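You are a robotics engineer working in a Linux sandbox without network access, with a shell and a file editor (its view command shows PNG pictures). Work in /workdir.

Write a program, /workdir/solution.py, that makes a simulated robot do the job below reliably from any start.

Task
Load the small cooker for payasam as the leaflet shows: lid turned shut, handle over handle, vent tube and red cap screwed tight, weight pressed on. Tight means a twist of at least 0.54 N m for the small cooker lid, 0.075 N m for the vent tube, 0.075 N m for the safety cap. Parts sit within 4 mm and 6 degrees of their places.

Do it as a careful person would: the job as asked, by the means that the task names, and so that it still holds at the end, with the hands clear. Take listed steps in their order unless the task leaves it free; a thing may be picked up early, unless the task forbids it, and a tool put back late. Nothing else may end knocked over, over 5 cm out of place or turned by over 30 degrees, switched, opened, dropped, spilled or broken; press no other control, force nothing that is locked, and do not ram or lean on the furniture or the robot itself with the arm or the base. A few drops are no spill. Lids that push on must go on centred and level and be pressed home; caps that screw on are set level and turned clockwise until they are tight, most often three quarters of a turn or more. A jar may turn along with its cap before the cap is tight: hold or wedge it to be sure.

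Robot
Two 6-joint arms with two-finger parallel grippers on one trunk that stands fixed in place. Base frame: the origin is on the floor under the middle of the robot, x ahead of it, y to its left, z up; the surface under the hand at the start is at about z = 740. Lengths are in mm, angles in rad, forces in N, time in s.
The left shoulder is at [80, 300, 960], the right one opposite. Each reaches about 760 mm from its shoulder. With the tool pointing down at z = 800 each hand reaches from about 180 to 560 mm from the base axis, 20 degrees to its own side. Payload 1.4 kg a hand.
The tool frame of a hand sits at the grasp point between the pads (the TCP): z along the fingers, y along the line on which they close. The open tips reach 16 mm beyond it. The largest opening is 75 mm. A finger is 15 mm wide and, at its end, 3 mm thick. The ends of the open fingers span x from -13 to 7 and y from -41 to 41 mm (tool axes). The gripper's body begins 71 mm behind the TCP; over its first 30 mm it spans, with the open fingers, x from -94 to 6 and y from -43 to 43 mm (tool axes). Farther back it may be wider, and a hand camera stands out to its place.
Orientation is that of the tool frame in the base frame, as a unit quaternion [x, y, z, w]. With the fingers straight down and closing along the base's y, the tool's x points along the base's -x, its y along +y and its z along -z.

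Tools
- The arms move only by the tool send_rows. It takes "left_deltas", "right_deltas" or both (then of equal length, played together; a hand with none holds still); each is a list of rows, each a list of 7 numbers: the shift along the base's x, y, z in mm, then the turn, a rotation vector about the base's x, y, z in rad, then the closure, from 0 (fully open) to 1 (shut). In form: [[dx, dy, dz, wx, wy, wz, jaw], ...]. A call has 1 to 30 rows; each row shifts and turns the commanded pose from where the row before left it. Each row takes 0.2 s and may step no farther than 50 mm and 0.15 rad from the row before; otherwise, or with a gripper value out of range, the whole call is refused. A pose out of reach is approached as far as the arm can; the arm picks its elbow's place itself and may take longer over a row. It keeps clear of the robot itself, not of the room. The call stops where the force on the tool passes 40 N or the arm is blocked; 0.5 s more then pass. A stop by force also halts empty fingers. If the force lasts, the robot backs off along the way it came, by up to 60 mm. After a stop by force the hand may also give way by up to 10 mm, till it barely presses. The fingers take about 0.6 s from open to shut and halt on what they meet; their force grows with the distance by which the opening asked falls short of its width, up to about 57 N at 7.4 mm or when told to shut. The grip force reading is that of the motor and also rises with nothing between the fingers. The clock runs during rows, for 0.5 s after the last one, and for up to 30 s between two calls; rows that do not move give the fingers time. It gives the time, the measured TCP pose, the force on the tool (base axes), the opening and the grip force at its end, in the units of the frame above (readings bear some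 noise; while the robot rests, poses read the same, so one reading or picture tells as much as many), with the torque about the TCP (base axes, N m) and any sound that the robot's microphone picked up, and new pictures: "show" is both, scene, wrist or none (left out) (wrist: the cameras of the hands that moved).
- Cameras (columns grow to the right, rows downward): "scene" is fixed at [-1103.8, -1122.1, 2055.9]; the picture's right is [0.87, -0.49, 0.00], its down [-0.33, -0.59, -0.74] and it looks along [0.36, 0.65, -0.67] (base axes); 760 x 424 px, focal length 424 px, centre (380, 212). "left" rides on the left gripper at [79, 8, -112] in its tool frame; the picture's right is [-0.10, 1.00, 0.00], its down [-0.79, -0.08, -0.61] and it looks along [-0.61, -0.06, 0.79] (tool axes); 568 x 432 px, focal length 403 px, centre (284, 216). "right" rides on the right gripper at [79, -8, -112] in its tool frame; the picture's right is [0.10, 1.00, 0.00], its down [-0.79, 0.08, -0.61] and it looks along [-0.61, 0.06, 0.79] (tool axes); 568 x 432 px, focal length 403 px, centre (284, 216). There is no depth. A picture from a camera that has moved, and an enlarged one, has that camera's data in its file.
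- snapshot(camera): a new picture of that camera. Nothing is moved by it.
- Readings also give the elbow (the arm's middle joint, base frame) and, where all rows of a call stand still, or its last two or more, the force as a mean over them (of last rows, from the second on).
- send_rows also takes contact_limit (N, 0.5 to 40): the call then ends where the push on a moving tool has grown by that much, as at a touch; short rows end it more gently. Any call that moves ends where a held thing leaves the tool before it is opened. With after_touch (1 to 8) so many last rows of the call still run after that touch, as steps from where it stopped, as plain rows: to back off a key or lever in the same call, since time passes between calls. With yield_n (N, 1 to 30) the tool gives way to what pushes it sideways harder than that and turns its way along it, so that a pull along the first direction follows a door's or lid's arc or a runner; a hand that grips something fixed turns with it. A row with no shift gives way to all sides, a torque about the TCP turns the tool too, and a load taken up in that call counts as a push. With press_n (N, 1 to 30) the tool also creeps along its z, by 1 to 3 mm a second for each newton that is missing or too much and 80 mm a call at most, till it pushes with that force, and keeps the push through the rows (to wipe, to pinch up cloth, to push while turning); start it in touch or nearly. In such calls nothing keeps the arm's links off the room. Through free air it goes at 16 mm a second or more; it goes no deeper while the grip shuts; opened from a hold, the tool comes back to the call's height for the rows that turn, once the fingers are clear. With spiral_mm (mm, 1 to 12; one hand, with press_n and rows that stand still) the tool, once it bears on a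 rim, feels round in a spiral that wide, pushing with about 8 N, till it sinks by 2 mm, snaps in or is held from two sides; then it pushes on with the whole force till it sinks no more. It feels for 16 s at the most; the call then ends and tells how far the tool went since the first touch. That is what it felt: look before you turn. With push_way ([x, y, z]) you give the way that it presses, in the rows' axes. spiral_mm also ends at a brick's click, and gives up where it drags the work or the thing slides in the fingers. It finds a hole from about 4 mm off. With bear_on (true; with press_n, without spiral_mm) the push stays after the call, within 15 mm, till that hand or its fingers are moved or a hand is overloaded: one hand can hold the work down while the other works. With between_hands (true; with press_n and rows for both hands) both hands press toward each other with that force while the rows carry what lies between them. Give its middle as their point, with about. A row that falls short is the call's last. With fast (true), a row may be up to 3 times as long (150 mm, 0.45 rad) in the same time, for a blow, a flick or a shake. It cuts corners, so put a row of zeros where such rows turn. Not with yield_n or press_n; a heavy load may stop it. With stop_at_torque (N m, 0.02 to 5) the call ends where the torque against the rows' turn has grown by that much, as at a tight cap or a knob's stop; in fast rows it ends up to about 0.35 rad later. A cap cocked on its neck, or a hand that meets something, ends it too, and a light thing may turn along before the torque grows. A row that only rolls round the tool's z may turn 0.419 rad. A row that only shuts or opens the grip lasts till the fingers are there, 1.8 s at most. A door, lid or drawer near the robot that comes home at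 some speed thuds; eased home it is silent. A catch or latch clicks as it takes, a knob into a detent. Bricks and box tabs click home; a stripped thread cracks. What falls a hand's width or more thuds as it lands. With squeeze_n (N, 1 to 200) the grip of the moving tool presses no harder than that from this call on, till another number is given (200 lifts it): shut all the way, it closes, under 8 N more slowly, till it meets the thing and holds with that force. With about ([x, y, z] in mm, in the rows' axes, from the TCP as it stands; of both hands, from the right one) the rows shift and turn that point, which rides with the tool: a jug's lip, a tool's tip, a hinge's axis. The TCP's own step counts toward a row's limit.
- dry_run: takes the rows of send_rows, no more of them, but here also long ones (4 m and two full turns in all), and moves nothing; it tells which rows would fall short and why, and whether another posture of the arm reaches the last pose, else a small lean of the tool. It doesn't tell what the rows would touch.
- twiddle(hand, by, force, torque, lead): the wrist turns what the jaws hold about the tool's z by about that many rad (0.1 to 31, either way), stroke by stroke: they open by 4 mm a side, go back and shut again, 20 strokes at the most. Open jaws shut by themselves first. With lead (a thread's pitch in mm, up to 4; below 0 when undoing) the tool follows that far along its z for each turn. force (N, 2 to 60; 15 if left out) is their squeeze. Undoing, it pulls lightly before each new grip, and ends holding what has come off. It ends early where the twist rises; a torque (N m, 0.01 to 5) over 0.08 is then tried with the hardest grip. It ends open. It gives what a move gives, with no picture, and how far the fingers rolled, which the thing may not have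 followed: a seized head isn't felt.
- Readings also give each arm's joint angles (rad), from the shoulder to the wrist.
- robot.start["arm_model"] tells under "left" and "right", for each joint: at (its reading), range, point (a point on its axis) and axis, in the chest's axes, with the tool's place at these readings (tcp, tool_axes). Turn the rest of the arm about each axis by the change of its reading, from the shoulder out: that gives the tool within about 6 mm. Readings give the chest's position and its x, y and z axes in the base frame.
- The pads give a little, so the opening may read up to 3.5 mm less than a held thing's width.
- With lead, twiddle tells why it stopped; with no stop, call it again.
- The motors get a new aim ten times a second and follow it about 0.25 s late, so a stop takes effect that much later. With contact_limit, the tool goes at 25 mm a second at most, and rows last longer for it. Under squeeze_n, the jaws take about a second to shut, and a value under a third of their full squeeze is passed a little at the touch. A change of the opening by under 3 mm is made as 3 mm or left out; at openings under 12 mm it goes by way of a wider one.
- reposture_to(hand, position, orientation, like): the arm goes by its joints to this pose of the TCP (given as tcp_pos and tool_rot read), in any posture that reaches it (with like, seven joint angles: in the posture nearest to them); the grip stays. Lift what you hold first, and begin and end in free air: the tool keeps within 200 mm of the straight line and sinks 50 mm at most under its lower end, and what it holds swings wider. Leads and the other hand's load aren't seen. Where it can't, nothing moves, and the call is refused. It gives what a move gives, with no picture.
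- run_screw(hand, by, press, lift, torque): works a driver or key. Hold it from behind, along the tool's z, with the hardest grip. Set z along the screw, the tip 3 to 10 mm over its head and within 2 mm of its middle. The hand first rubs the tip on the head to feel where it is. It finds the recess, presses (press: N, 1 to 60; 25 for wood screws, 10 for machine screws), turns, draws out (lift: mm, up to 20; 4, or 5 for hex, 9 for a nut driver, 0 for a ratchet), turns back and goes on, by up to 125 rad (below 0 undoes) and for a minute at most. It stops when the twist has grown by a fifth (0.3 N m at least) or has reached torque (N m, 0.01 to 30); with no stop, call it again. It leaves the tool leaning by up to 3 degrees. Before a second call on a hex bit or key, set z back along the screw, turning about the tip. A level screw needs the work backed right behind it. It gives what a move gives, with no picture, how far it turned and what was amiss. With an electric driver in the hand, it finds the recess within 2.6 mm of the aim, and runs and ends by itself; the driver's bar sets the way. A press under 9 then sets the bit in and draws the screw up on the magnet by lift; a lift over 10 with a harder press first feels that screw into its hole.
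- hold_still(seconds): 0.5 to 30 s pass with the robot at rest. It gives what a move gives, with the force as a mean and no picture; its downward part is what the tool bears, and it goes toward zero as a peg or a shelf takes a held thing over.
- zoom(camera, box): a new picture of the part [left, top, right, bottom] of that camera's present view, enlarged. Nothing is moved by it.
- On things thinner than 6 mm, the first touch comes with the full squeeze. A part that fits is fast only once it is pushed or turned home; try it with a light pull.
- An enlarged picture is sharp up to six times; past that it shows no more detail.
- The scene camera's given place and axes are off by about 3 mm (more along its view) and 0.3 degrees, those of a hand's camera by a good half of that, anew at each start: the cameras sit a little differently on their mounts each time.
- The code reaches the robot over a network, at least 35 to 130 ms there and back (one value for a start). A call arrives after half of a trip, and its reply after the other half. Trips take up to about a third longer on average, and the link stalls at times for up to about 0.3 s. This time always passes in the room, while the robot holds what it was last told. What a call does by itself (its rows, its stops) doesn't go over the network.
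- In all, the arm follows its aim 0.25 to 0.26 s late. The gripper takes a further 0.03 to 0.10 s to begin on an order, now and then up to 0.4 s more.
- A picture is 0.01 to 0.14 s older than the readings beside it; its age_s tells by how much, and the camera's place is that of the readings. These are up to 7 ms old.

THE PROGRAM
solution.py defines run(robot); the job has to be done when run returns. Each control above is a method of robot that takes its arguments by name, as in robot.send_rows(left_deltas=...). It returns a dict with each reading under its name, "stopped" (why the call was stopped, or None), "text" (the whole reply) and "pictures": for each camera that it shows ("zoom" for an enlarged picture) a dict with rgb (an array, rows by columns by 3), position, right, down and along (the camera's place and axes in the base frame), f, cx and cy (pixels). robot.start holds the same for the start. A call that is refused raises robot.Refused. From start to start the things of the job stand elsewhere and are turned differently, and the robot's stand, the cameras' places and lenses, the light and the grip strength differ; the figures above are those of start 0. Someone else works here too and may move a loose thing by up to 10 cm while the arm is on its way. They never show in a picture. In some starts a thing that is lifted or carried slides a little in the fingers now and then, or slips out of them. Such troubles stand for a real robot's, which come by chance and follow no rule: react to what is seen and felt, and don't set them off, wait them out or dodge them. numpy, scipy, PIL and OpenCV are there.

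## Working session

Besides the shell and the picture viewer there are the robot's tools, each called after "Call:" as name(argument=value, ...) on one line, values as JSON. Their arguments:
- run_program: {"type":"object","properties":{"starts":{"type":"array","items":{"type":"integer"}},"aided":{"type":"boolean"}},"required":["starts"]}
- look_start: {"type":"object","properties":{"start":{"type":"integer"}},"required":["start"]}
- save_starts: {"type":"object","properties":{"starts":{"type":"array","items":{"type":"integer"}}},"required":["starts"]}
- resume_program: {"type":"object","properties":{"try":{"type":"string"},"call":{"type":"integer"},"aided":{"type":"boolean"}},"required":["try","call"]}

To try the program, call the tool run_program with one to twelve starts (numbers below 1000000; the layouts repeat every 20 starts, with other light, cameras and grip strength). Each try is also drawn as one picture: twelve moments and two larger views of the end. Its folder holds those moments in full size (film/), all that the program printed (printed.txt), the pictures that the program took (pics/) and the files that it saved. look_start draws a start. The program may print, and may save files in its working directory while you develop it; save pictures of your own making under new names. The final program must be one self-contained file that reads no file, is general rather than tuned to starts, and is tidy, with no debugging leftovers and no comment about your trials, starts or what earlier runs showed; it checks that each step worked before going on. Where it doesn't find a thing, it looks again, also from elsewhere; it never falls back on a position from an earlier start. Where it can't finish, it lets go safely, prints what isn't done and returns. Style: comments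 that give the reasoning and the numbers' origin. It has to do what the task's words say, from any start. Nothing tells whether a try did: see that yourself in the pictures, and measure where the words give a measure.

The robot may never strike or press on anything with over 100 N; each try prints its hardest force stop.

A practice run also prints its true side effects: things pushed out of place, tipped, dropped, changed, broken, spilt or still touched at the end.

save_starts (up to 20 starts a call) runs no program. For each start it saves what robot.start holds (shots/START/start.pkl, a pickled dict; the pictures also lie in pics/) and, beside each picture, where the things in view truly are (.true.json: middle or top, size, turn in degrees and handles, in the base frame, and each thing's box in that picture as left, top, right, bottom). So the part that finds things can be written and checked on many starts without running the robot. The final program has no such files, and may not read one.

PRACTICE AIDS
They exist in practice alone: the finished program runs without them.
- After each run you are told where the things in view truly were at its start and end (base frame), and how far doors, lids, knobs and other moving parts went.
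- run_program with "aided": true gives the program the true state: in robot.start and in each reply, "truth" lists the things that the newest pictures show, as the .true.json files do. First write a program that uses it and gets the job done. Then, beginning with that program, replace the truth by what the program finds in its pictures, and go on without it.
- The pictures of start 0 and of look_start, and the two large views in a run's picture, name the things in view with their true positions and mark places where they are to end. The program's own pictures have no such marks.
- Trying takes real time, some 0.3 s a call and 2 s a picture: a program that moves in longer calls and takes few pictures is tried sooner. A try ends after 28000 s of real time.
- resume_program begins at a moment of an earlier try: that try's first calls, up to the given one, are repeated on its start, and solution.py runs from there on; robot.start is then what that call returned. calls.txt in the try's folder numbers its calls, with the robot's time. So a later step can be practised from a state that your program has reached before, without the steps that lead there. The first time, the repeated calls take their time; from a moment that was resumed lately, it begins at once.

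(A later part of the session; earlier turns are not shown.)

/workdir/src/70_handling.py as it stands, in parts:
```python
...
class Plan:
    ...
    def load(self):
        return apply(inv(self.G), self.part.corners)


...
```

```bash
cd /workdir && cat src/20_arm.py; sed -n 1,149p src/50_parts.py | grep -n -iE "pan|COOKER_RIM" 
```

```text
# ---------------------------------------------------------------- the arms

# Link lengths and joint ranges as robot.start["arm_model"] gives them. The six angles are
# counted alike for both arms: yaw, shoulder, elbow, wrist pitch, wrist swing, roll.
SHOULDER = {"left": np.array([60.0, 300.0, 960.0]), "right": np.array([60.0, -300.0, 960.0])}
UPPER_ARM, FOREARM, WRIST, ELBOW_ZERO = 264.0, 252.3, 73.9, 0.240
WRIST_IN_TOOL = np.array([-44.0, 0.0, -166.4])
Q_MIN = np.array([-2.58, -1.535, 0.035, -1.535, -1.535, -2.059])
Q_MAX = np.array([2.58, 2.059, 3.054, 1.535, 1.535, 2.059])
FULL_OPENING = 75.0


def links(side, q):
    """Places of the elbow, the wrist's pitch joint and the wrist's centre."""
    yaw, shoulder, elbow, wrist = np.moveaxis(q[..., :4, None], -2, 0)
    out = heading(yaw[..., 0])
    points = [SHOULDER[side] + 20 * out]
    for length, lean in (UPPER_ARM, shoulder), (FOREARM, shoulder + elbow - ELBOW_ZERO), (WRIST, shoulder + elbow + wrist):
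        points.append(points[-1] + length * (np.sin(lean) * out + np.cos(lean) * UP))
    return points[1:]


def forward(side, q):
    """Tool pose at the joint angles q."""
    R = Rz(q[..., 0]) @ Ry(q[..., 1:4].sum(-1) - np.pi) @ Rx(q[..., 4]) @ Rz(q[..., 5]) @ DOWN
    return pose(R, links(side, q)[2] - R @ WRIST_IN_TOOL)


def inverse(side, T):
    """Joint angles for a tool pose. Beyond the reach the elbow angle comes out negative."""
    wrist = T[..., :3, :3] @ WRIST_IN_TOOL + T[..., :3, 3] - SHOULDER[side]
    yaw = bearing(wrist)
    M = Rz(-yaw) @ T[..., :3, :3]
    side_swing = np.arcsin(np.clip(M[..., 1, 2], -1, 1))
    pitch = np.arctan2(-M[..., 0, 2], -M[..., 2, 2])
    roll = bearing((Rx(-side_swing) @ Ry(-pitch) @ M @ DOWN)[..., 0])
    out = norm(wrist[..., :2]) + WRIST * np.sin(pitch) - 20
    up = wrist[..., 2] + WRIST * np.cos(pitch)
    cosine = (out ** 2 + up ** 2 - UPPER_ARM ** 2 - FOREARM ** 2) / (2 * UPPER_ARM * FOREARM)
    bend = np.arccos(np.clip(cosine, -1, 1))
    shoulder = np.arctan2(out, up) - np.arctan2(FOREARM * np.sin(bend), UPPER_ARM + FOREARM * np.cos(bend))
    elbow = bend + ELBOW_ZERO
    return np.stack([yaw, shoulder, np.where(cosine < 0.99, elbow, -cosine),
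                     pitch + np.pi - shoulder - elbow, side_swing, roll], -1)


def sag(q):
    """How far shoulder and wrist give under the arm's own weight (fitted to camera poses)."""
    give, pitch = np.zeros_like(q), np.sin(q[..., 1:4].sum(-1))
    reach = UPPER_ARM * np.sin(q[..., 1]) + FOREARM * np.sin(q[..., 1] + q[..., 2] - ELBOW_ZERO) + WRIST * pitch
    give[..., 1], give[..., 3], give[..., 4] = 0.67 * reach / 400, 0.84 * pitch, -0.76 * np.sin(q[..., 4])
    return give * DEG


def camera_mount(side):
    """The hand camera's nominal pose in the tool frame (from the task's figures)."""
    s = 1 if side == "left" else -1
    u, _, v = np.linalg.svd([[-0.097 * s, -0.7872, -0.609], [0.9953, -0.077 * s, -0.0595 * s],
                             [0, -0.6118, 0.791]])
    return pose(u @ v, [79, 8 * s, -112.3])


class Hand:
    """One arm. Its callers deal in true poses; the errors of the readings are undone here."""

    def __init__(self, rig, side):
        self.rig, self.side = rig, side
        self.offsets = np.zeros(6)   # true joint angles less those read
        self.stand = np.eye(4)       # how the whole arm is tilted and shifted against its readings
        self.drift = 0.0             # the share of that in height which was found after the calibration
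        self.mount = camera_mount(side)
        self.jaw = 0.0
        self.whole = None            # the newest picture that is not enlarged

    def read(self, name):
        return np.array(self.rig.reply[f"{self.side}_{name}"], float)

    @property
    def width(self):
        return float(self.read("gripper_width"))

    @property
    def force(self):
        return self.read("contact_force")

    @property
    def read_pose(self):
        return pose(Rotation.from_quat(self.read("tool_rot")).as_matrix(), self.read("tcp_pos"))

    @property
    def joints(self):
        return inverse(self.side, self.read_pose)

    @property
    def tool(self):
        return self.tool_at(self.joints)

    def tool_at(self, q):
        return self.stand @ forward(self.side, q + self.offsets + sag(q))

    def correct_height(self, error):
        """Takes note that the tool is that much lower than reckoned. In all that is never over 7 mm."""
        change = np.clip(self.drift - error, -7, 7) - self.drift
        self.drift, self.stand = self.drift + change, raised(self.stand, change)

    def joints_for(self, T):
        q = inverse(self.side, inv(self.stand) @ T) - self.offsets
        return q - sag(q)

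    def margin(self, T):
        """Least distance (rad) of a joint from its stop at the pose T; negative if out of reach.

        A nearly straight elbow is as bad as a stop, so 125 mm of reach in hand count as one radian.
        """
        q = self.joints_for(T)
        in_hand = (UPPER_ARM + FOREARM) * (1 - np.cos((q[..., 2] - ELBOW_ZERO) / 2))
        return np.minimum(np.minimum(q - Q_MIN, Q_MAX - q).min(-1), in_hand / 125)

    def within_reach(self, way):
        """The poses of a way up to the first that is out of reach."""
        return way[np.minimum.accumulate(self.margin(way)) > 0]

    def rows(self, path):
        """Rows that lead from the present readings through the true poses of path.

        They add to the robot's last aim, so each call makes up for what friction left over from the one before.
        """
        rows, last = [], self.read_pose
        for q in map(self.joints_for, path):
            if q[2] < 0:
                raise Trouble(f"the {self.side} hand would have to go beyond its reach")
            for step in line(last, forward(self.side, q), 48.0, 0.145):
                rows.append([*np.concatenate(gap(last, step)).tolist(), self.jaw])
                last = step
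        return rows

    def send(self, rows, **options):
        """Plays rows; gives the reason why they were cut short, or None."""
        for k in range(0, len(rows), 30):
            reply = self.rig.call("send_rows", **{self.side + "_deltas": rows[k:k + 30]}, **options)
            if reply["stopped"] or "out of reach" in reply["text"]:
                return reply["stopped"] or "out of reach"
        return None

    def rest(self, rows=1):
        return [[0.0] * 6 + [self.jaw]] * rows

    def follow(self, path, **options):
        return self.send(self.rows(path), **options)

    def move(self, T, step=30.0, **options):
        """A straight move. A last row at rest lets the lagging arm arrive before it is read."""
        return self.follow([*line(self.tool, T, step), T], **options)

    def settle(self, T, within=0.6, tries=3):
        """Friction leaves the arm a millimetre or two off its aim: nudge it until it reads right."""
        for _ in range(tries):
            d, w = gap(self.tool, T)
            if norm(d) < within and norm(w) < within * DEG:
                break
            self.move(T)
        return norm(gap(self.tool, T)[0])

    def sink(self, depth):
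        """Lowers the aim by depth, whatever is in the way, and gives how far the tool has followed."""
        before, count = self.tool[2, 3], int(abs(depth) / 2) + 1
        self.send([[0, 0, -depth / count, 0, 0, 0, self.jaw]] * count + self.rest())
        return before - self.tool[2, 3]

    def slide(self, way, **options):
        """Shifts the aim by a short way. Correcting that by the readings would wind the soft arm up, and it would overshoot."""
        self.send(self.rest(3) + [[*(way / 6).tolist(), 0, 0, 0, self.jaw]] * 6 + self.rest(2), **options)

    def open_to(self, width):
        self.jaw = float(np.clip(1 - width / FULL_OPENING, 0, 1))
        self.send(self.rest())

    def grip(self, force=200):
        self.jaw = 1.0
        self.send(self.rest(3), squeeze_n=force)
        return self.width

    def look(self):
        """A picture after a row at rest, so that the arm has stopped creeping and the readings go with it."""
        self.send(self.rest(), show="wrist")
        self.whole = self.rig.reply["pictures"][self.side]
        return View(self, self.whole)

    def zoom(self, centre, radius):
        """An enlarged view of a ball in space; six times is as far as the detail goes."""
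        local = apply(inv(self.tool @ self.mount), centre)
        whole = self.whole
        rows, columns = whole["rgb"].shape[:2]
        half = np.clip(whole["f"] * radius / local[2], rows / 12, rows / 2) * np.array([columns / rows, 1])
        middle = np.clip(whole["f"] * local[:2] / local[2] + [whole["cx"], whole["cy"]], half, [columns, rows] - half)
        box = [int(round(v)) for v in (*(middle - half), *(middle + half))]
        return View(self, self.rig.robot.zoom(camera=self.side, box=box)["pictures"]["zoom"])


class Rig:
    """The robot with its newest readings."""

    def __init__(self, robot):
        self.robot, self.reply = robot, robot.start
        self.left, self.right = Hand(self, "left"), Hand(self, "right")
        self.hands = (self.left, self.right)

    def call(self, control, **arguments):
        self.reply = getattr(self.robot, control)(**arguments)
        return self.reply

    def other(self, hand):
        return self.right if hand is self.left else self.left
6:COOKER_BORE, COOKER_RIM, GASKET_SEAT = 75.0, 122.0, 116.0
33:    lugs = ring(89, COOKER_RIM, 2.5)
38:    flange = ring(86.5, COOKER_RIM, 4.0)
39:    return np.concatenate([ring(COOKER_BORE, COOKER_RIM, 4.0), flange[np.abs(bearing(flange[:, 0]) / DEG % 60 - 30) > 11.5], lugs_shape(eye)])
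118:    def pan(name, face):
134:        Part("cooker", [Ring(COOKER_BORE, 89, 118, COOKER_RIM), Ring(COOKER_BORE, 78, 0, COOKER_RIM), Ring(0, 78, 0, 4),
136:             cooker_shape, [(COOKER_BORE, COOKER_RIM), (87, COOKER_RIM)]),
139:        pan("dal pan", "yellow"),
140:        pan("jaggery pan", "brown"),
141:        Part("pan cover", [Ring(0, 56, 0, 10), Ring(0, 30, 0, 12), Ring(0, 10, 12, 26)],
```

```bash
cd /workdir && for r in 152 153 154 155; do echo == $r; grep -E "TROUBLE|LAND jag|see_tilt|nudged|set_anew|CHECKPOINT (dal|jag)" runs/058_start$r/log.txt | cut -c1-170 | sed -n 1,14p; done
```

```text
== 152
# 123 nudged grid [-3.53 -2.37] lag4.0 TRUE[3.82 1.87 4.  ] y101 t0
# 141 nudged grid [-3.26 -2.09] lag7.9 TRUE[2.82 0.87 4.  ] y101 t0
# 159 TROUBLE the dal pan is not where it was
# 215 nudged dal pan [-0.68  1.56] lag1.5 TRUE[ 1.82 -1.13 16.  ] y114 t0
# 218 CHECKPOINT dal pan
# 257 LAND jaggery pan tilt4/3 w2.9 f0.5 est[ 0.5 -3.6 51.2] true[ 1.2 -4.4 52. ] final[ 1.6 -2.3 47. ] t0 seen[ 2.  -2.  47.6]
# 261 see_tilt False a32 est0.6 [ 0.01 -0.01] [ 1.36 -1.14 49.27] TRUE[ 1.82 -2.13 47.  ] y95 t0
# 261 CHECKPOINT jaggery pan
# 349 TROUBLE the lid is not where it was
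# 701 TROUBLE the fingers met something beside the weight
# 724 TROUBLE the fingers met something beside the weight
# 789 TROUBLE the fingers met something beside the weight
== 153
# 96 TROUBLE the right hand was stopped on its way (stopped in row 6 (right hand): the held thing left the tool; the commanded pose is now the measured one)
# 160 TROUBLE the right hand was stopped on its way (stopped in row 4 (right hand): the held thing left the tool; the commanded pose is now the measured one)
# 203 CHECKPOINT dal pan
# 243 LAND jaggery pan tilt2/3 w2.2 f8.1 est[-5.1 -0.6 50.9] true[-4.7  1.3 51. ] final[-2.3  0.6 49. ] t5 seen[-1.9  0.2 50.9]
# 246 see_tilt True a32 est5.6 [-0.09 -0.05] [ 2.96  1.43 50.45] TRUE[ 2.35  0.29 49.  ] y162 t5
# 265 set_anew TRUE[ 2.35 -2.71 49.  ] y162 t4 TRUE[ 0.35 -0.71 16.  ] y-159 t0
# 269 LAND jaggery pan tilt5/3 w1.8 f13.3 est[-2.2  0.9 52.1] true[-1.6  3.6 50.1] final[-0.1  3.6 49. ] t4 seen[-0.3  2.8 51.2]
# 272 see_tilt True a32 est3.8 [-0.06  0.03] [ 2.66 -2.17 50.16] TRUE[ 2.35 -2.71 49.  ] y162 t4
# 290 set_anew TRUE[-1.65 -4.71 47.  ] y164 t0 TRUE[-0.65 -3.71 16.  ] y-156 t0
# 294 LAND jaggery pan tilt4/2 w2.5 f0.6 est[-1.6 -0.3 50.3] true[-5.9  2.1 48.1] final[-4.5  2.1 47. ] t0 seen[-4.1  2.2 48.7]
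# 297 see_tilt False a32 est0.8 [-0.01 -0.01] [-1.74 -4.07 47.83] TRUE[-1.65 -4.71 47.  ] y164 t0
# 307 nudged jaggery pan [1.16 3.89] lag1.5 TRUE[-0.65 -2.71 47.  ] y166 t0
# 313 see_tilt False a33 est0.9 [-0.01 -0.01] [-0.57 -1.6  48.34] TRUE[-0.65 -2.71 47.  ] y166 t0
# 313 CHECKPOINT jaggery pan
== 154
# 93 TROUBLE the left hand was stopped on its way (stopped in row 5 (left hand): the held thing left the tool; the commanded pose is now the measured one)
# 115 TROUBLE the left hand was stopped on its way (stopped in row 7 (left hand): the held thing left the tool; the commanded pose is now the measured one)
# 248 CHECKPOINT dal pan
# 284 LAND jaggery pan tilt4/2 w2.9 f0.9 est[ 2.5  2.5 49.6] true[ 2.5  2.8 53. ] final[ 2.6  2.  49. ] t5 seen[ 3.3  3.5 49.6]
# 288 see_tilt True a33 est3.6 [ 0.06 -0.03] [-3.97  2.51 50.36] TRUE[-2.55  2.1  49.  ] y114 t5
# 298 TROUBLE the fingers did not close on the jaggery pan as they should
# 315 nudged jaggery pan [ 4.   -2.72] lag1.5 TRUE[-1.55  3.1  49.  ] y114 t5
# 329 nudged jaggery pan [ 3.68 -2.64] lag6.0 TRUE[ 1.45  0.1  49.  ] y114 t5
# 342 nudged jaggery pan [ 0.14 -0.45] lag6.4 TRUE[ 1.45 -0.9  49.  ] y115 t5
# 358 nudged jaggery pan [0.23 0.91] lag5.6 TRUE[-0.55  5.1  49.  ] y111 t6
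# 373 nudged jaggery pan [ 1.89 -5.25] lag1.0 TRUE[ 0.45  3.1  49.  ] y111 t6
# 385 nudged jaggery pan [ 1.74 -3.19] lag4.6 TRUE[ 1.45  0.1  49.  ] y113 t6
# 399 nudged jaggery pan [ 0.54 -0.83] lag5.6 TRUE[ 1.45  0.1  49.  ] y114 t6
# 413 nudged jaggery pan [-0.08 -0.58] lag6.0 TRUE[ 0.45 -1.9  49.  ] y115 t6
== 155
# 218 CHECKPOINT dal pan
# 256 LAND jaggery pan tilt2/2 w2.9 f3.5 est[-4.  -1.  49.2] true[-2.1  0.6 51. ] final[-0.6  1.  49. ] t4 seen[-0.6  0.5 48.8]
# 259 see_tilt True a33 est3.4 [0.03 0.05] [-1.36 -0.97 49.85] TRUE[-1.18 -0.13 49.  ] y36 t4
# 275 set_anew TRUE[ 0.82  1.87 47.  ] y36 t0 TRUE[-0.18  1.87 16.  ] y-161 t0
# 278 LAND jaggery pan tilt2/1 w2.9 f-0.1 est[ 2.7 -0.6 46.5] true[ 1.4 -0.2 48. ] final[ 2.  -0.2 47. ] t0 seen[ 2.6  0.2 48.2]
# 281 see_tilt False a33 est0.5 [-0.01 -0.  ] [ 0.3   2.2  48.31] TRUE[ 0.82  1.87 47.  ] y36 t0
# 281 CHECKPOINT jaggery pan
# 370 TROUBLE the lid is not where it was
# 744 TROUBLE no hand can take the part where it lies
# 871 TROUBLE the red cap does not get tight
```

```bash
cd /workdir && n=$(grep -n "CHECKPOINT red cap" runs/058_start151/log.txt | cut -d: -f1); tail -n +$n runs/058_start151/log.txt | grep '^#' | sed 's/  */ /g' | cut -c1-170 | sed -n 18,62p
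```

```text
# 768 fit measure weight r s0.58 n116 d[-0.03 -0.12 0.58] tilt0.0 err[ 5.05 -0.1 1.08]
# 771 lower 0.6 [-0.4 -0.6 0.4]
# 772 grip 24.3 [-0.2 -0.7 -1.4]
# 778 fit fit_large lid r s0.63 n91 d[ 1.81 0.73 -0.76] tilt0.0 err[ 5.12 -1.24 -0.76]
# 779 fit regard weight r s0.53 n32 d[-0.79 0.62 0.55] tilt0.4 err[ 3.85 -0.53 1.83]
# 779 fit regard weight r s0.53 n32 d[-0.75 0.59 0.67] tilt0.5 err[ 3.91 -0.57 1.94]
# 779 fit slip_on vent tube r s0.57 n143 d[-1.21 0.26 0.11] tilt0.0 err[ 3.7 -0.74 0.11]
# 783 lower 0.5 [ 0.4 -0.4 0.1]
# 784 sink 7 6.2 [-0.2 0.4 -0.6]
# 785 grip 23.9 [-1. -1.4 -0.8]
# 787 sink -4 -2.8 [-5.6 1.4 25. ]
# 790 fit on_post weight r s0.61 n124 d[ 0.5 0.22 -1.51] tilt1.3 err[ 5.05 -0.63 -0.02]
# 790 fit on_post vent tube r s0.16 n40 d[ 0.73 0.05 -1.49] tilt0.0 err[ 5.64 -0.95 -1.49]
# 790 on_post weight 15.75 TRUE[ -0.05 -0.3 189. ] y-52 t0 TRUE[ 378.05 -112.7 740. ] y118 t0
# 795 fit fit_large lid r s0.69 n124 d[-1.97 -0.7 0.26] tilt0.0 err[ 2.5 -1.78 0.26]
# 796 fit on_post weight r s0.50 n95 d[ 2.22 -5.49 -4.61] tilt10.2 err[ 4.36 -4.16 -3.39]
# 796 fit on_post vent tube r s0.10 n26 d[-1.44 -3.79 0.64] tilt0.0 err[ 1.85 -5.35 0.64]
# 796 on_post weight 4.25 TRUE[ -0.05 -0.3 189. ] y-52 t0 TRUE[ 378.05 -112.7 740. ] y118 t0
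# 800 fit fit_large lid r s0.54 n84 d[-0.68 4.35 -0.59] tilt0.0 err[ 3.38 -1.28 -0.59]
# 800 TROUBLE the fingers don't get round the weight
# 804 fit fit_large lid r s0.68 n133 d[-0.94 3.74 0.02] tilt0.0 err[ 3.11 -1.89 0.02]
# 805 fit on_post weight r s0.52 n98 d[-3.2 -1.55 -2.53] tilt4.8 err[ 1.9 -2.37 -1.09]
# 805 fit on_post vent tube r s0.12 n32 d[-4.95 -3.89 0.88] tilt0.0 err[-1.04 -5.55 0.88]
# 805 on_post weight 4.0 TRUE[ -0.05 -0.3 189. ] y-52 t0 TRUE[ 378.05 -112.7 740. ] y118 t0
# 808 fit fit_large lid r s0.52 n83 d[ 2.45 2.07 -0.55] tilt0.0 err[ 3.33 -0.9 -0.55]
# 808 TROUBLE the fingers don't get round the weight
# 847 large lid s0.60 err[0.12 0.66 1.45]
# 851 small weight
# 855 small weight
# 860 small weight
# 864 small weight
# 868 small weight
# 872 small weight
# 876 small weight
# 880 small weight
# 883 fit fit_large lid r s0.62 n133 d[ 2.26 -3.22 0.88] tilt0.0 err[ 2.38 -2.56 0.88]
# 884 fit on_post weight r s0.56 n113 d[ 0.1 0.69 -2.82] tilt0.4 err[ 3.38 -1.56 -1.32]
# 884 fit on_post vent tube r s0.07 n19 d[-1.46 1.17 -1.03] tilt0.0 err[ 1.71 -1.16 -1.03]
# 884 on_post weight 0.0 TRUE[ -0.05 -0.3 189. ] y-52 t0 TRUE[ 378.05 -112.7 740. ] y118 t0
# 887 fit fit_large lid r s0.52 n80 d[ 1.57 0.22 -1.1 ] tilt0.0 err[ 4.03 -1.86 -1.1 ]
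# 887 TROUBLE the fingers don't get round the weight
# 891 fit fit_large lid r s0.74 n139 d[ 0.92 -0.07 0.06] tilt0.0 err[ 3.37 -2.14 0.06]
# 892 fit on_post weight r s0.46 n93 d[-0.82 0.18 -2.42] tilt0.6 err[ 3.42 -1.56 -0.92]
# 892 fit on_post vent tube r s0.15 n38 d[-2.91 -4.14 -1.42] tilt0.0 err[ 1.26 -6.05 -1.42]
# 892 on_post weight 0.0 TRUE[ -0.05 -0.3 189. ] y-52 t0 TRUE[ 378.05 -112.7 740. ] y118 t0
```

```bash
cd /workdir && python3 tools/pics.py 058_start151 3 0.9 790 795 796 800 884 887 && cat tools/pics.py | head -20
```

```text
[790, 795, 796, 800, 884, 887]
import sys; sys.path.insert(0,'tools')
from dev import *
st,log,ex=pickle.load(open(f'runs/{sys.argv[1]}/log.pkl','rb'))
P=[(i+1,p) for i,(n,kw,r) in enumerate(log) for k,p in (r.get('pictures') or {}).items() if k!='scene']
sel=[int(a) for a in sys.argv[4:]]
if sel: P=[p for p in P if p[0] in sel]
print([p[0] for p in P]); ims=[]
for i,p in P[:24]:
    im=np.ascontiguousarray(cv2.resize(p['rgb'],(568,432))[::-1,::-1]); cv2.putText(im,str(i),(5,30),0,1,(255,255,0),2); ims.append(im)
sheet(ims,int(sys.argv[2]),'a',float(sys.argv[3]),flip=False)
```

View /workdir/pics/a.png

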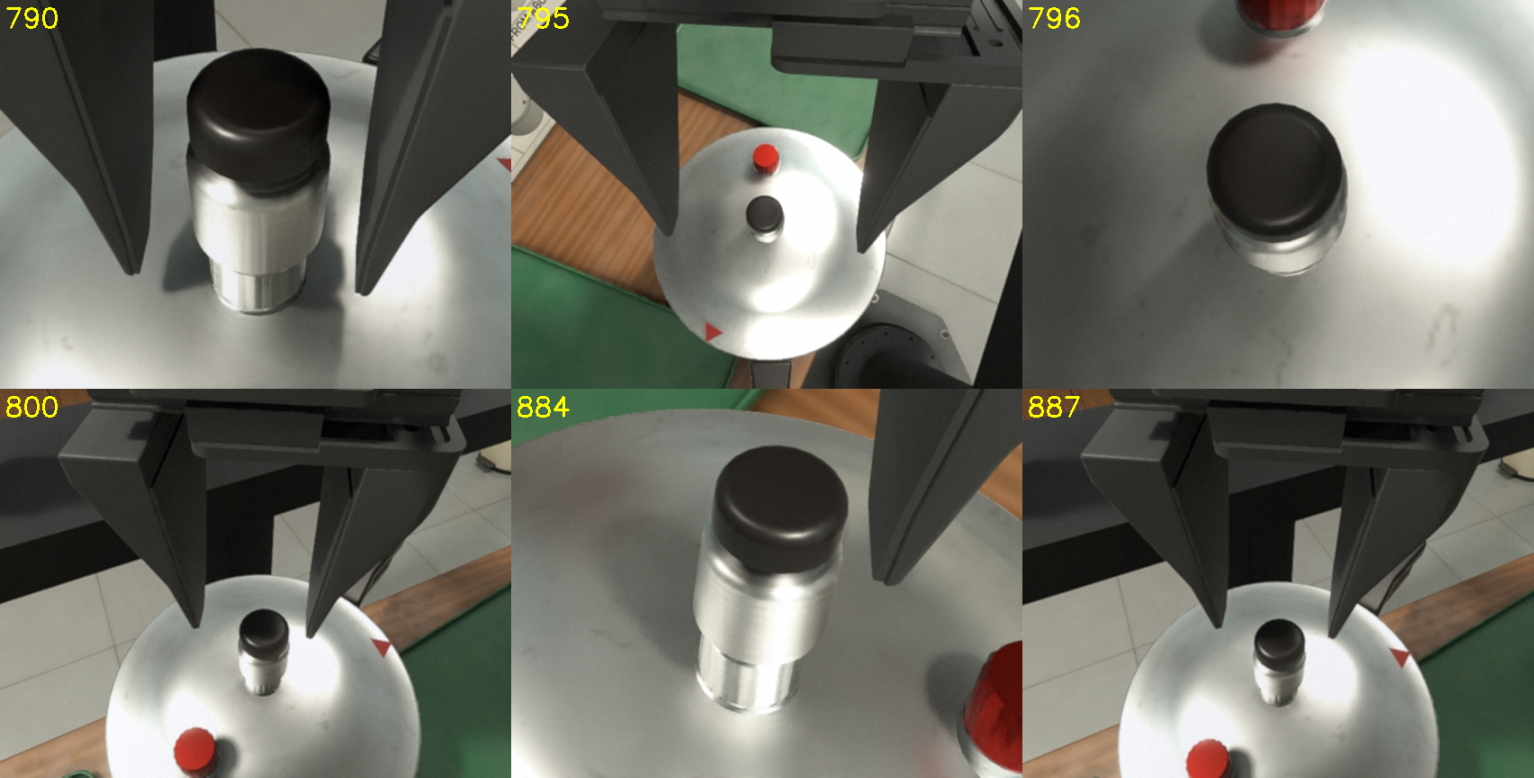

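```bash
cd /workdir && n=$(grep -n "CHECKPOINT red cap" runs/058_start152/log.txt | cut -d: -f1); tail -n +$n runs/058_start152/log.txt | grep '^#' | sed 's/  */ /g' | cut -c1-150 | grep -vE "fit_large|on_post" | sed -n 1,48p;  python3 tools/pics.py 058_start152 3 0.8 $(python3 - <<'E'
import pickle
st,log,ex=pickle.load(open('/workdir/runs/058_start152/log.pkl','rb'))
P=[i+1 for i,(n,kw,r) in enumerate(log) if r.get('pictures') and 680<i<830 and n=='send_rows']
import sys
print(*[p for p in P if p<703][-3:],*[p for p in P if 703<p<726][-1:],*[p for p in P if 770<p<790][-1:],*[p for p in P if p>800][:1])
E
)
```

```text
# 679 CHECKPOINT red cap
# 688 small weight s0.72 n129 tilt90 err [0.88 0.89 0.67]
# 688 plan weight right 2.39 pick[ 247. -282. 766.] z[-0.63 0.31 -0.71] place[ 421. -300. 766.] z[ 0.71 0. -0.71] w25.0
# 692 fit measure weight r s0.62 n125 d[ 0.57 -0.88 1.45] tilt90.2 err[1.47 0.02 0.89]
# 692 fit measure weight r s0.36 n67 d[ 0.57 -0.37 3.34] tilt91.5 err[1.36 0.34 2.39]
# 697 fit measure weight r s0.61 n123 d[ 0.35 -0.06 0.69] tilt89.8 err[1.88 0.09 0.32]
# 697 fit measure weight r s0.25 n46 d[-0.16 0.83 2.05] tilt93.5 err[1.19 0.69 0.55]
# 701 lower 6.7 [ 4.8 -2.2 10. ]
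# 701 TROUBLE the fingers met something beside the weight
# 712 small weight s0.72 n144 tilt90 err [ 1.48 0.19 -0.79]
# 712 plan weight right 1.43 pick[ 248. -283. 766.] z[-0.64 0.31 -0.71] place[ 421. -300. 766.] z[ 0.71 0. -0.71] w25.0
# 716 fit measure weight r s0.62 n125 d[ 0.27 0.17 -0.6 ] tilt90.0 err[ 1.72 0.23 -1.11]
# 716 fit measure weight r s0.32 n59 d[0.32 0.67 1.52] tilt91.4 err[1.65 0.52 0.6 ]
# 720 fit measure weight r s0.58 n117 d[ 0.15 -0.1 0.19] tilt90.1 err[ 1.9 0.2 -0.32]
# 720 fit measure weight r s0.26 n48 d[0.3 0.77 1.38] tilt90.1 err[1.83 0.63 0.87]
# 724 lower 8.5 [ 1.6 -3.1 12.2]
# 724 TROUBLE the fingers met something beside the weight
# 763 large lid s0.70 err[-0.02 -0.55 -1.36]
# 767 small weight s0.70 n144 tilt90 err [ 2.43 -0.33 -0.51]
# 777 small weight s0.76 n158 tilt90 err [ 2.35 0.91 -0.64]
# 777 plan weight right 0.43 pick[ 248. -282. 766.] z[-0.63 0.31 -0.71] place[ 421. -300. 766.] z[ 0.71 0. -0.71] w25.0
# 781 fit measure weight r s0.65 n131 d[ 0.37 -0.58 0.33] tilt90.3 err[ 2.63 0.36 -0.28]
# 781 fit measure weight r s0.35 n66 d[ 0.04 -0.56 1.97] tilt91.9 err[2.33 0.45 0.9 ]
# 785 fit measure weight r s0.56 n113 d[ 0.18 0.33 -0.19] tilt90.0 err[ 2.85 0.75 -0.51]
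# 785 fit measure weight r s0.26 n48 d[0.4 1.69 1.09] tilt91.0 err[2.71 1.44 0.44]
# 789 lower 7.3 [ 2.4 -5.3 12.5]
# 789 TROUBLE the fingers met something beside the weight
# 800 small weight s0.59 n125 tilt89 err [ 3.55 0.01 -1.88]
# 800 plan weight right 0.24 pick[ 247. -278. 770.] z[-0.47 -0.12 -0.88] place[ 424. -300. 771.] z[ 0.74 0. -0.68] w25.0
# 804 fit measure weight r s0.82 n142 d[-0.96 0.88 0.02] tilt89.9 err[ 2.05 0.48 -0.45]
# 804 fit measure weight r s0.36 n59 d[-0.56 -0.16 -3.31] tilt87.0 err[ 2.49 -0.44 -2.9 ]
# 808 fit measure weight r s0.68 n139 d[ 0.3 0.12 -0.37] tilt90.0 err[ 2.38 0.64 -0.52]
# 808 fit measure weight r s0.31 n62 d[ 0.15 -0.11 -0.03] tilt90.7 err[ 2.3 0.55 -0.41]
# 811 lower 0.7 [0.4 0.3 1.1]
# 812 grip 24.1 [-0.4 -0.2 0.3]
# 818 lower 1.1 [-0.6 -0.6 0.3]
# 824 small weight s0.72 n91 tilt2 err [ 0.74 -0.29 -0.98]
# 824 plan weight right 2.49 pick[ 425. -301. 763.] z[ 0.17 0. -0.98] place[344. -11. 930.] z[ 0.12 0.12 -0.98] w25.0
# 828 fit measure weight r s0.79 n160 d[ 1.04 0.81 -0.03] tilt0.0 err[1.72 0.55 0.47]
# 832 fit measure weight r s0.79 n158 d[-0.24 -1.32 -0.81] tilt0.0 err[ 1.48 -0.77 -0.31]
# 835 lower 0.9 [-0.1 -0.3 0. ]
# 836 grip 24.1 [ 1.5 -0.7 -0.3]
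# 841 fit regard weight r s0.48 n30 d[0.3 0.5 0.34] tilt1.4 err[ 1.7 -1.03 0.44]
# 841 fit regard weight r s0.48 n30 d[0.08 0.23 0.85] tilt1.7 err[ 1.42 -1.35 0.95]
# 841 fit slip_on vent tube r s0.68 n159 d[-0.66 -0.02 0.27] tilt0.0 err[ 1.73 -0.6 0.27]
# 845 lower 0.7 [2. 1.2 0.6]
# 849 sink 7 6.9 [ 1.3 2.3 -0.8]
# 850 grip 23.8 [ 1.5 1. -0.2]
[687, 691, 696, 719, 784, 803]
```

View /workdir/pics/a.png

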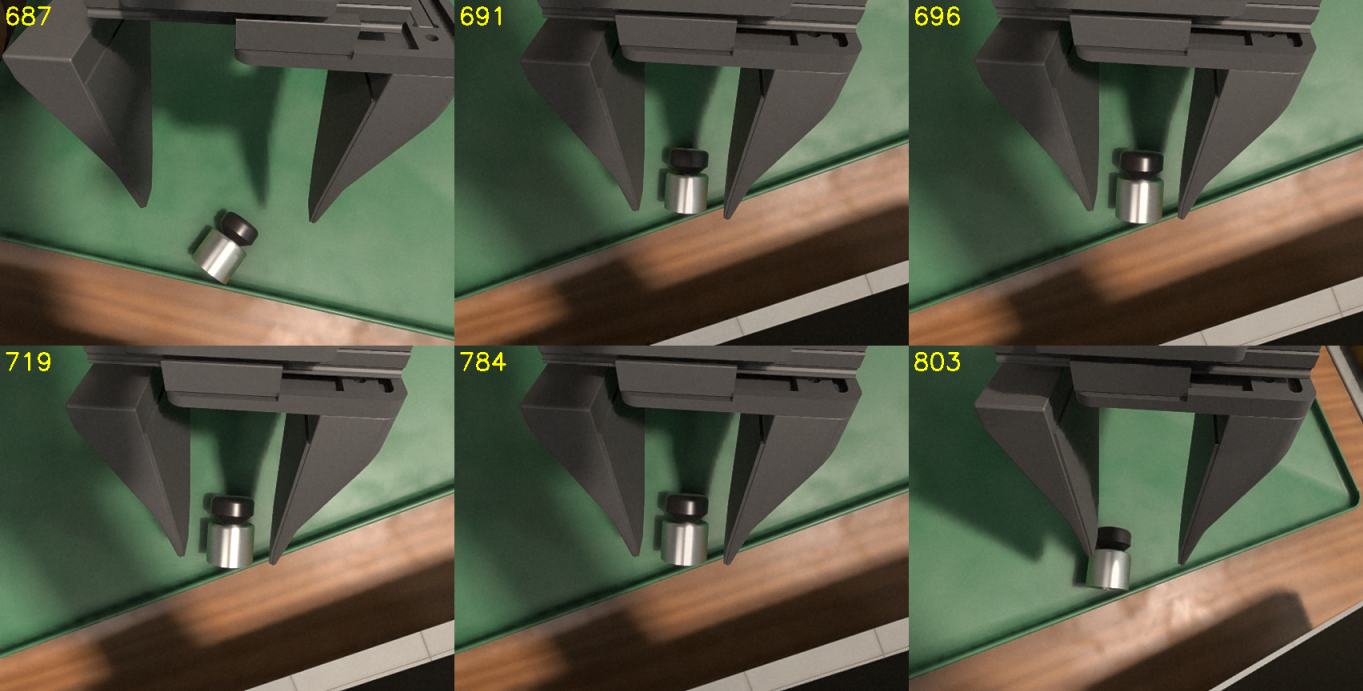

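```bash
cd /workdir && n=$(grep -n "CHECKPOINT vent" runs/058_start155/log.txt | cut -d: -f1); tail -n +$n runs/058_start155/log.txt | grep '^#' | sed 's/  */ /g' | cut -c1-150 | grep -vE " fit |lower|sink" | sed -n 1,75p; grep -B8 -m1 "744 TROUBLE" runs/058_start155/log.txt | grep '^#' | cut -c1-170
```

```text
# 648 CHECKPOINT vent tube
# 652 on_post red cap None TRUE[ 59.45 -299.9 11. ] y-136 t0 TRUE[339.55 -67.1 740. ] y144 t0
# 657 small red cap s0.68 n69 tilt1 err [2.78 0.19 2.89]
# 657 plan red cap right 2.37 pick[ 401. -367. 763.] z[ 0. 0. -1.] place[387. -99. 912.] z[ 0. 0. -1.] w20
# 669 grip 19.1 [-0.2 0.8 0.7]
# 687 twist red cap 200 M 0.03 TRUE[ 42.45 -29.9 164. ] y167 t0
# 690 on_post red cap 3.25 TRUE[ 42.45 -29.9 164. ] y167 t0 TRUE[339.55 -67.1 740. ] y144 t0
# 694 grip 19.4 [2.3 0.9 1.3]
# 697 twist red cap 200 M 0.02 TRUE[ 42.45 -29.9 163. ] y-32 t0
# 699 on_post red cap 2.5 TRUE[ 42.45 -29.9 163. ] y-32 t0 TRUE[339.55 -67.1 740. ] y144 t0
# 701 grip 19.4 [1.1 1. 0.4]
# 704 twist red cap 200 M -0.02 TRUE[ 42.45 -29.9 162. ] y128 t0
# 706 on_post red cap 1.75 TRUE[ 42.45 -29.9 162. ] y128 t0 TRUE[339.55 -67.1 740. ] y144 t0
# 707 grip 19.7 [-0.8 -1. -1.1]
# 710 twist red cap 200 M 0.05 TRUE[ 42.45 -29.9 162. ] y-66 t0
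# 712 on_post red cap 1.25 TRUE[ 42.45 -29.9 162. ] y-66 t0 TRUE[339.55 -67.1 740. ] y144 t0
# 714 grip 19.4 [0.7 0.4 2.1]
# 717 twist red cap 200 M 0.04 TRUE[ 42.45 -29.9 161. ] y96 t0
# 719 on_post red cap 0.5 TRUE[ 42.45 -29.9 161. ] y96 t0 TRUE[339.55 -67.1 740. ] y144 t0
# 721 grip 19.7 [-0.6 0.1 0.1]
# 724 twist red cap 200 M 0.01 TRUE[ 42.45 -29.9 161. ] y21 t0
# 726 on_post red cap 0.25 TRUE[ 42.45 -29.9 161. ] y21 t0 TRUE[339.55 -67.1 740. ] y144 t0
# 728 grip 18.6 [1.4 0.7 0.5]
# 731 twist red cap 40 M 0.15 TRUE[ 42.45 -29.9 161. ] y6 t0
# 736 on_post red cap None TRUE[ 42.45 -29.9 161. ] y6 t0 TRUE[339.55 -67.1 740. ] y144 t0
# 740 on_post red cap None TRUE[ 42.45 -29.9 161. ] y6 t0 TRUE[339.55 -67.1 740. ] y144 t0
# 744 small red cap s0.29 n35 tilt90 err [ 6.34 -0.68 -150.95]
# 744 plan red cap None
# 744 plan red cap None
# 744 plan red cap None
# 744 plan red cap None
# 744 plan red cap None
# 744 plan red cap None
# 744 plan red cap None
# 744 plan red cap None
# 744 plan red cap None
# 744 plan red cap None
# 744 plan red cap None
# 744 TROUBLE no hand can take the part where it lies
# 748 on_post red cap 0.25 TRUE[ 42.45 -29.9 161. ] y6 t0 TRUE[339.55 -67.1 740. ] y144 t0
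# 757 on_post red cap 0.25 TRUE[ 42.45 -29.9 161. ] y6 t0 TRUE[339.55 -67.1 740. ] y144 t0
# 760 grip 19.7 [ 0.6 -0.4 -0.2]
# 763 twist red cap 200 M 0.04 TRUE[ 42.45 -29.9 161. ] y6 t0
# 765 on_post red cap 0.25 TRUE[ 42.45 -29.9 161. ] y6 t0 TRUE[339.55 -67.1 740. ] y144 t0
# 769 grip 18.8 [1.2 1.3 0.1]
# 772 twist red cap 40 M 0.19 TRUE[ 42.45 -30.9 161. ] y6 t0
# 777 on_post red cap None TRUE[ 42.45 -30.9 161. ] y6 t0 TRUE[339.55 -67.1 740. ] y144 t0
# 781 on_post red cap 0.25 TRUE[ 42.45 -30.9 161. ] y6 t0 TRUE[339.55 -67.1 740. ] y144 t0
# 790 on_post red cap 0.25 TRUE[ 42.45 -30.9 161. ] y6 t0 TRUE[339.55 -67.1 740. ] y144 t0
# 792 grip 19.7 [-0.7 -0.3 0.4]
# 795 twist red cap 200 M 0.05 TRUE[ 42.45 -30.9 161. ] y6 t0
# 797 on_post red cap 0.25 TRUE[ 42.45 -30.9 161. ] y6 t0 TRUE[339.55 -67.1 740. ] y144 t0
# 799 grip 18.8 [ 2.2 1.4 -0.6]
# 802 twist red cap 40 M 0.18 TRUE[ 42.9 -30.3 161. ] y5 t0
# 807 on_post red cap None TRUE[ 42.9 -30.3 161. ] y5 t0 TRUE[339.1 -67.7 740. ] y143 t0
# 811 on_post red cap 0.25 TRUE[ 42.9 -30.3 161. ] y5 t0 TRUE[339.1 -67.7 740. ] y143 t0
# 820 on_post red cap 0.25 TRUE[ 42.9 -30.3 161. ] y5 t0 TRUE[339.1 -67.7 740. ] y143 t0
# 824 grip 19.7 [-0.1 -0.3 0. ]
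# 827 twist red cap 200 M 0.09 TRUE[ 42.9 -30.3 161. ] y5 t0
# 829 on_post red cap 0.25 TRUE[ 42.9 -30.3 161. ] y5 t0 TRUE[339.1 -67.7 740. ] y143 t0
# 830 grip 18.8 [-1.9 -0.4 0.2]
# 833 twist red cap 40 M 0.19 TRUE[ 41.9 -32.3 161. ] y4 t0
# 838 on_post red cap None TRUE[ 41.9 -32.3 161. ] y4 t0 TRUE[339.1 -66.7 740. ] y143 t0
# 842 on_post red cap 0.25 TRUE[ 41.9 -32.3 161. ] y4 t0 TRUE[339.1 -66.7 740. ] y143 t0
# 851 on_post red cap 0.25 TRUE[ 41.9 -32.3 161. ] y4 t0 TRUE[339.1 -66.7 740. ] y143 t0
# 854 grip 19.7 [-0.3 0.7 2.4]
# 857 twist red cap 200 M 0.02 TRUE[ 42.35 -31.71 161. ] y4 t0
# 859 on_post red cap 0.25 TRUE[ 42.35 -31.71 161. ] y4 t0 TRUE[338.65 -67.29 740. ] y142 t0
# 863 grip 18.8 [-0.7 -0.4 0.5]
# 866 twist red cap 40 M 0.14 TRUE[ 41.9 -32.3 161. ] y4 t0
# 871 on_post red cap None TRUE[ 41.9 -32.3 161. ] y4 t0 TRUE[339.1 -66.7 740. ] y143 t0
# 871 TROUBLE the red cap does not get tight
# 910 large lid s0.62 err[ 6.03 -2.68 -3.16]
# 914 small weight
# 919 small weight s0.77 n151 tilt90 err [2.25 0.87 1.91]
# 744 plan red cap None
# 744 plan red cap None
# 744 plan red cap None
# 744 plan red cap None
# 744 plan red cap None
# 744 plan red cap None
# 744 plan red cap None
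# 744 plan red cap None
# 744 TROUBLE no hand can take the part where it lies
```

```bash
cd /workdir && grep -E "^# (736|740|777|781|807|871) " runs/058_start155/log.txt | sed 's/  */ /g' | cut -c1-150; python3 tools/pics.py 058_start155 3 0.8 735 736 740 776 777 781; grep -n -A12 "def is_red" src/55_finding.py
```

```text
# 736 fit on_post red cap r s0.77 n30 d[-0.95 0.04 -0.26] tilt0.9 err[ 3.69 -1.54 1.24]
# 736 fit on_post shape r s0.57 n17 d[-0.52 -0.43 0.06] tilt0.0 
# 736 on_post red cap None TRUE[ 42.45 -29.9 161. ] y6 t0 TRUE[339.55 -67.1 740. ] y144 t0
# 740 fit on_post red cap r s0.00 n0 d[0. 0. 0.] tilt0.0 err[ 4.03 -0.62 1.5 ]
# 740 fit on_post shape r s0.42 n5 d[-0.89 -0.28 -0. ] tilt0.0 
# 740 on_post red cap None TRUE[ 42.45 -29.9 161. ] y6 t0 TRUE[339.55 -67.1 740. ] y144 t0
# 777 fit on_post red cap r s0.69 n27 d[-0.92 0. -0.14] tilt0.6 err[ 3.27 -1.56 1.36]
# 777 fit on_post shape r s0.59 n17 d[-0.54 -0.47 0.07] tilt0.0 
# 777 on_post red cap None TRUE[ 42.45 -30.9 161. ] y6 t0 TRUE[339.55 -67.1 740. ] y144 t0
# 781 fit on_post red cap r s0.88 n66 d[ 0.26 0.44 -2.15] tilt0.2 err[ 3.14 -1.27 -0.65]
# 781 fit on_post shape r s0.17 n18 d[0.87 0.67 0.87] tilt0.0 
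# 781 on_post red cap 0.25 TRUE[ 42.45 -30.9 161. ] y6 t0 TRUE[339.55 -67.1 740. ] y144 t0
# 807 fit on_post red cap r s0.71 n32 d[-0.81 0.31 -0.02] tilt1.5 err[ 2.57 -1.33 1.48]
# 807 fit on_post shape r s0.56 n18 d[-0.48 -0.61 0.08] tilt0.0 
# 807 on_post red cap None TRUE[ 42.9 -30.3 161. ] y5 t0 TRUE[339.1 -67.7 740. ] y143 t0
# 871 fit on_post red cap r s0.78 n31 d[-1.2 -0.07 -0.19] tilt0.6 err[ 3.04 -1.36 1.31]
# 871 fit on_post shape r s0.52 n15 d[-0.89 -0.94 0.07] tilt0.0 
# 871 on_post red cap None TRUE[ 41.9 -32.3 161. ] y4 t0 TRUE[339.1 -66.7 740. ] y143 t0
# 871 TROUBLE the red cap does not get tight
[735, 736, 740, 776, 777, 781]
66:def is_red(view, found):
67-    """Whether the inside of a fitted shape is as red as only the cap is."""
68-    return found.count > 0 and np.median(sample(view.greenness(), view.project((found.points + found.points.mean(0)) / 2))) < -0.4
69-
70-
71-def best_of(edges, poses, views, blur_mm, measure=View.agreement):
72-    """The one of the poses at which the edges lie best on those in the views, and its score."""
73-    points, tangents = apply(poses, edges[:, 0]), edges[:, 1] @ poses[:, :3, :3].swapaxes(1, 2)
74-    score = sum(measure(view, points, tangents, blur_mm).mean(1) for view in views)
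75-    return poses[score.argmax()], score.max()
76-
77-
78-def fit_holes(view, guess, shifts, turns, about, hidden):
```

View /workdir/pics/a.png

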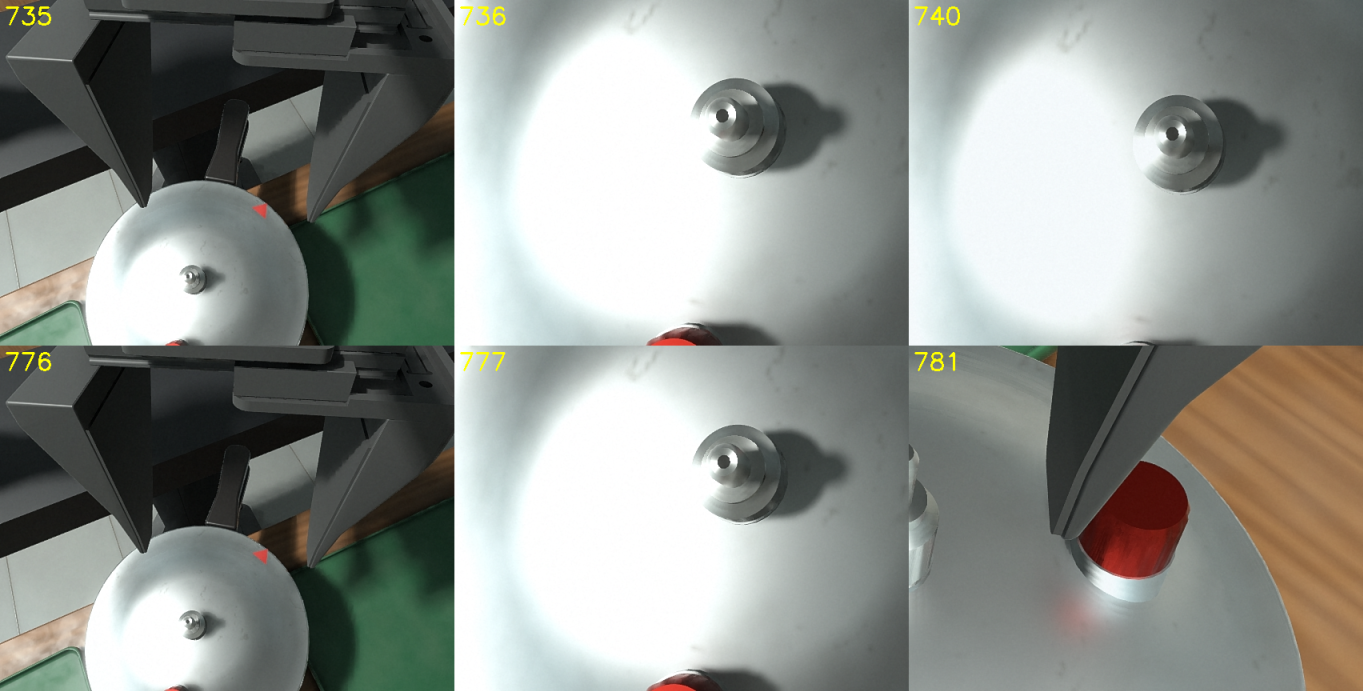

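```bash
cd /workdir && grep -B14 -A4 -m1 "TROUBLE the vent tube is no" runs/058_start148/log.txt | sed 's/  */ /g' | cut -c1-170; echo; grep -B22 -m1 "TROUBLE the pan cover does not" runs/058_start148/log.txt | grep '^#' | sed 's/  */ /g' | cut -c1-150; echo; grep -B12 -m1 "TROUBLE the cooker is not" runs/058_start150/log.txt | grep '^#' | sed 's/  */ /g' | cut -c1-150; echo;  grep -B12 -m1 "TROUBLE no hand" runs/058_start149/log.txt | grep '^#' | sed 's/  */ /g' | cut -c1-150
```

```text
# 598 sink 7 5.4 [ 0.8 0.7 -0.1]
599 t1247.4 send_rows right {'right_deltas': 3} p[381.5, -101.5, 919.1] F[0.9, -0.4, -0.3] M[0.01, 0.0, 0.02] w19.2 g16.2 
# 599 sink 2 2.7 [ 0.9 -0.4 -0.3]
600 t1253.3 send_rows right {'right_deltas': 27, 'stop_at_torque': 0.45} p[377.5, -101.3, 915.6] F[0.9, 0.6, 1.9] M[-0.04, -0.04, 0.04] w19.2 g16.3 
601 t1254.3 send_rows right {'right_deltas': 1} p[377.3, -100.6, 915.5] F[-0.1, -0.6, -0.5] M[-0.02, 0.01, 0.02] w38.4 g0.0 
602 t1260.5 send_rows right {'right_deltas': 28} p[381.0, -101.6, 918.7] F[1.6, 0.1, 0.5] M[-0.05, 0.0, -0.01] w38.4 g0.1 
# 602 twist vent tube 200 M 0.04 TRUE[ 0.35 0.29 172. ] y145 t0
603 t1261.6 send_rows right {'right_deltas': 3} p[381.0, -101.6, 920.0] F[0.7, 1.7, 0.8] M[-0.01, -0.02, -0.03] w38.4 g0.0 
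# 603 sink -2 -1.3 [0.7 1.7 0.8]
604 t1262.4 send_rows right {'right_deltas': 1, 'show': 'wrist'} p[381.0, -101.6, 920.0] F[1.6, 0.9, -0.2] M[-0.01, -0.01, 0.0] w38.4 g0.1 
605 zoom {'camera': 'right', 'box': [149, 86, 418, 291]}
# 605 fit on_post vent tube r s0.30 n75 d[ 0.74 -0.46 1.45] tilt6.4 err[ 4.56 -2.38 0.35]
# 605 fit on_post shape r s0.26 n40 d[-1.58 1.13 -2.06] tilt0.0 
# 605 on_post vent tube None TRUE[ 0.35 0.29 172. ] y145 t0 TRUE[ 376.65 -103.29 740. ] y142 t0
# 605 TROUBLE the vent tube is no longer on its stud
606 t1264.3 send_rows right {'right_deltas': 5} p[381.8, -100.9, 959.1] F[-0.9, -0.4, -0.8] M[-0.01, -0.02, 0.0] w38.4 g0.1 
607 t1269.7 send_rows right {'right_deltas': 24} p[296.5, -433.0, 1014.7] F[0.8, 0.4, 0.2] M[-0.04, -0.03, 0.03] w38.4 g0.1 
608 t1270.5 send_rows left {'left_deltas': 1} p[298.1, 402.5, 1010.7] F[-0.2, 0.2, -0.2] M[0.0, 0.01, -0.03] w75.0 g0.1 
609 t1275.5 send_rows left {'left_deltas': 22} p[306.3, -20.4, 1006.7] F[-1.8, 1.8, -1.0] M[0.0, -0.04, 0.03] w75.0 g0.1 

# 328 fit fit_large body r s0.85 n92 d[-1.3 0.4 1.05] tilt0.0 
# 328 fit fit_large body r s0.85 n92 d[-1.3 0.38 1.14] tilt0.3 
# 332 fit fit_large body r s0.82 n88 d[-0.63 1.15 0.68] tilt0.0 
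# 332 fit fit_large body r s0.82 n88 d[-0.63 1.14 0.73] tilt0.2 
# 335 lower 0.7 [ 0.7 -1. 0.9]
# 336 grip 18.3 [-0.8 -1.2 0.4]
# 338 fit regard pan cover r s0.71 n77 d[ 0.63 -0.09 2.14] tilt1.3 err[-0.09 0.19 0.54]
# 340 fit regard pan cover r s0.31 n34 d[0.5 0.65 2.17] tilt4.8 err[ 1.41 -1.53 -0.37]
# 340 fit regard pan cover r s0.32 n35 d[0.47 0.91 2.22] tilt5.0 err[ 1.38 -1.27 -0.33]
# 340 fit regard pan cover r s0.38 n41 d[-0.51 0.67 2.48] tilt3.6 err[ 0.41 -1.51 -0.06]
# 340 TROUBLE the pan cover does not hang in the fingers as it should

# 329 lower 0.8 [-2.2 1.6 0.5]
# 330 grip 12.9 [-0.6 0.7 1.9]
# 332 fit regard gasket r s0.89 n83 d[-0.22 -1.22 -1.82] tilt0.8 err[ 7.9 0.7 -0.64]
# 335 fit regard gasket r s0.74 n61 d[-0.41 0.51 3.24] tilt4.6 err[1.9 0.77 0.03]
# 335 fit fit_large body r s0.66 n23 d[ 0.09 0.62 -3.72] tilt0.0 
# 335 fit fit_large body r s0.34 n33 d[-0.63 1.89 -1.3 ] tilt0.0 
# 335 TROUBLE the cooker is not where it was

# 524 fit fit_large lid r s0.72 n147 d[-0.85 1.22 0.22] tilt0.0 err[1.1 1.18 0.22]
# 525 fit on_post red cap r s0.40 n55 d[-1.43 1.47 -2.56] tilt10.5 err[ 95.61 261.45 152.81]
# 525 fit on_post shape r s0.62 n94 d[-0.69 0.7 2.63] tilt0.0 
# 525 on_post red cap None TRUE[ -70.7 -303.65 7. ] y39 t0 TRUE[ 342.7 -136.35 740. ] y119 t0
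# 529 small red cap s0.62 n71 tilt4 err [3.38 1.86 2.72]
# 529 plan red cap None
# 529 plan red cap None
# 529 TROUBLE no hand can take the part where it lies
```

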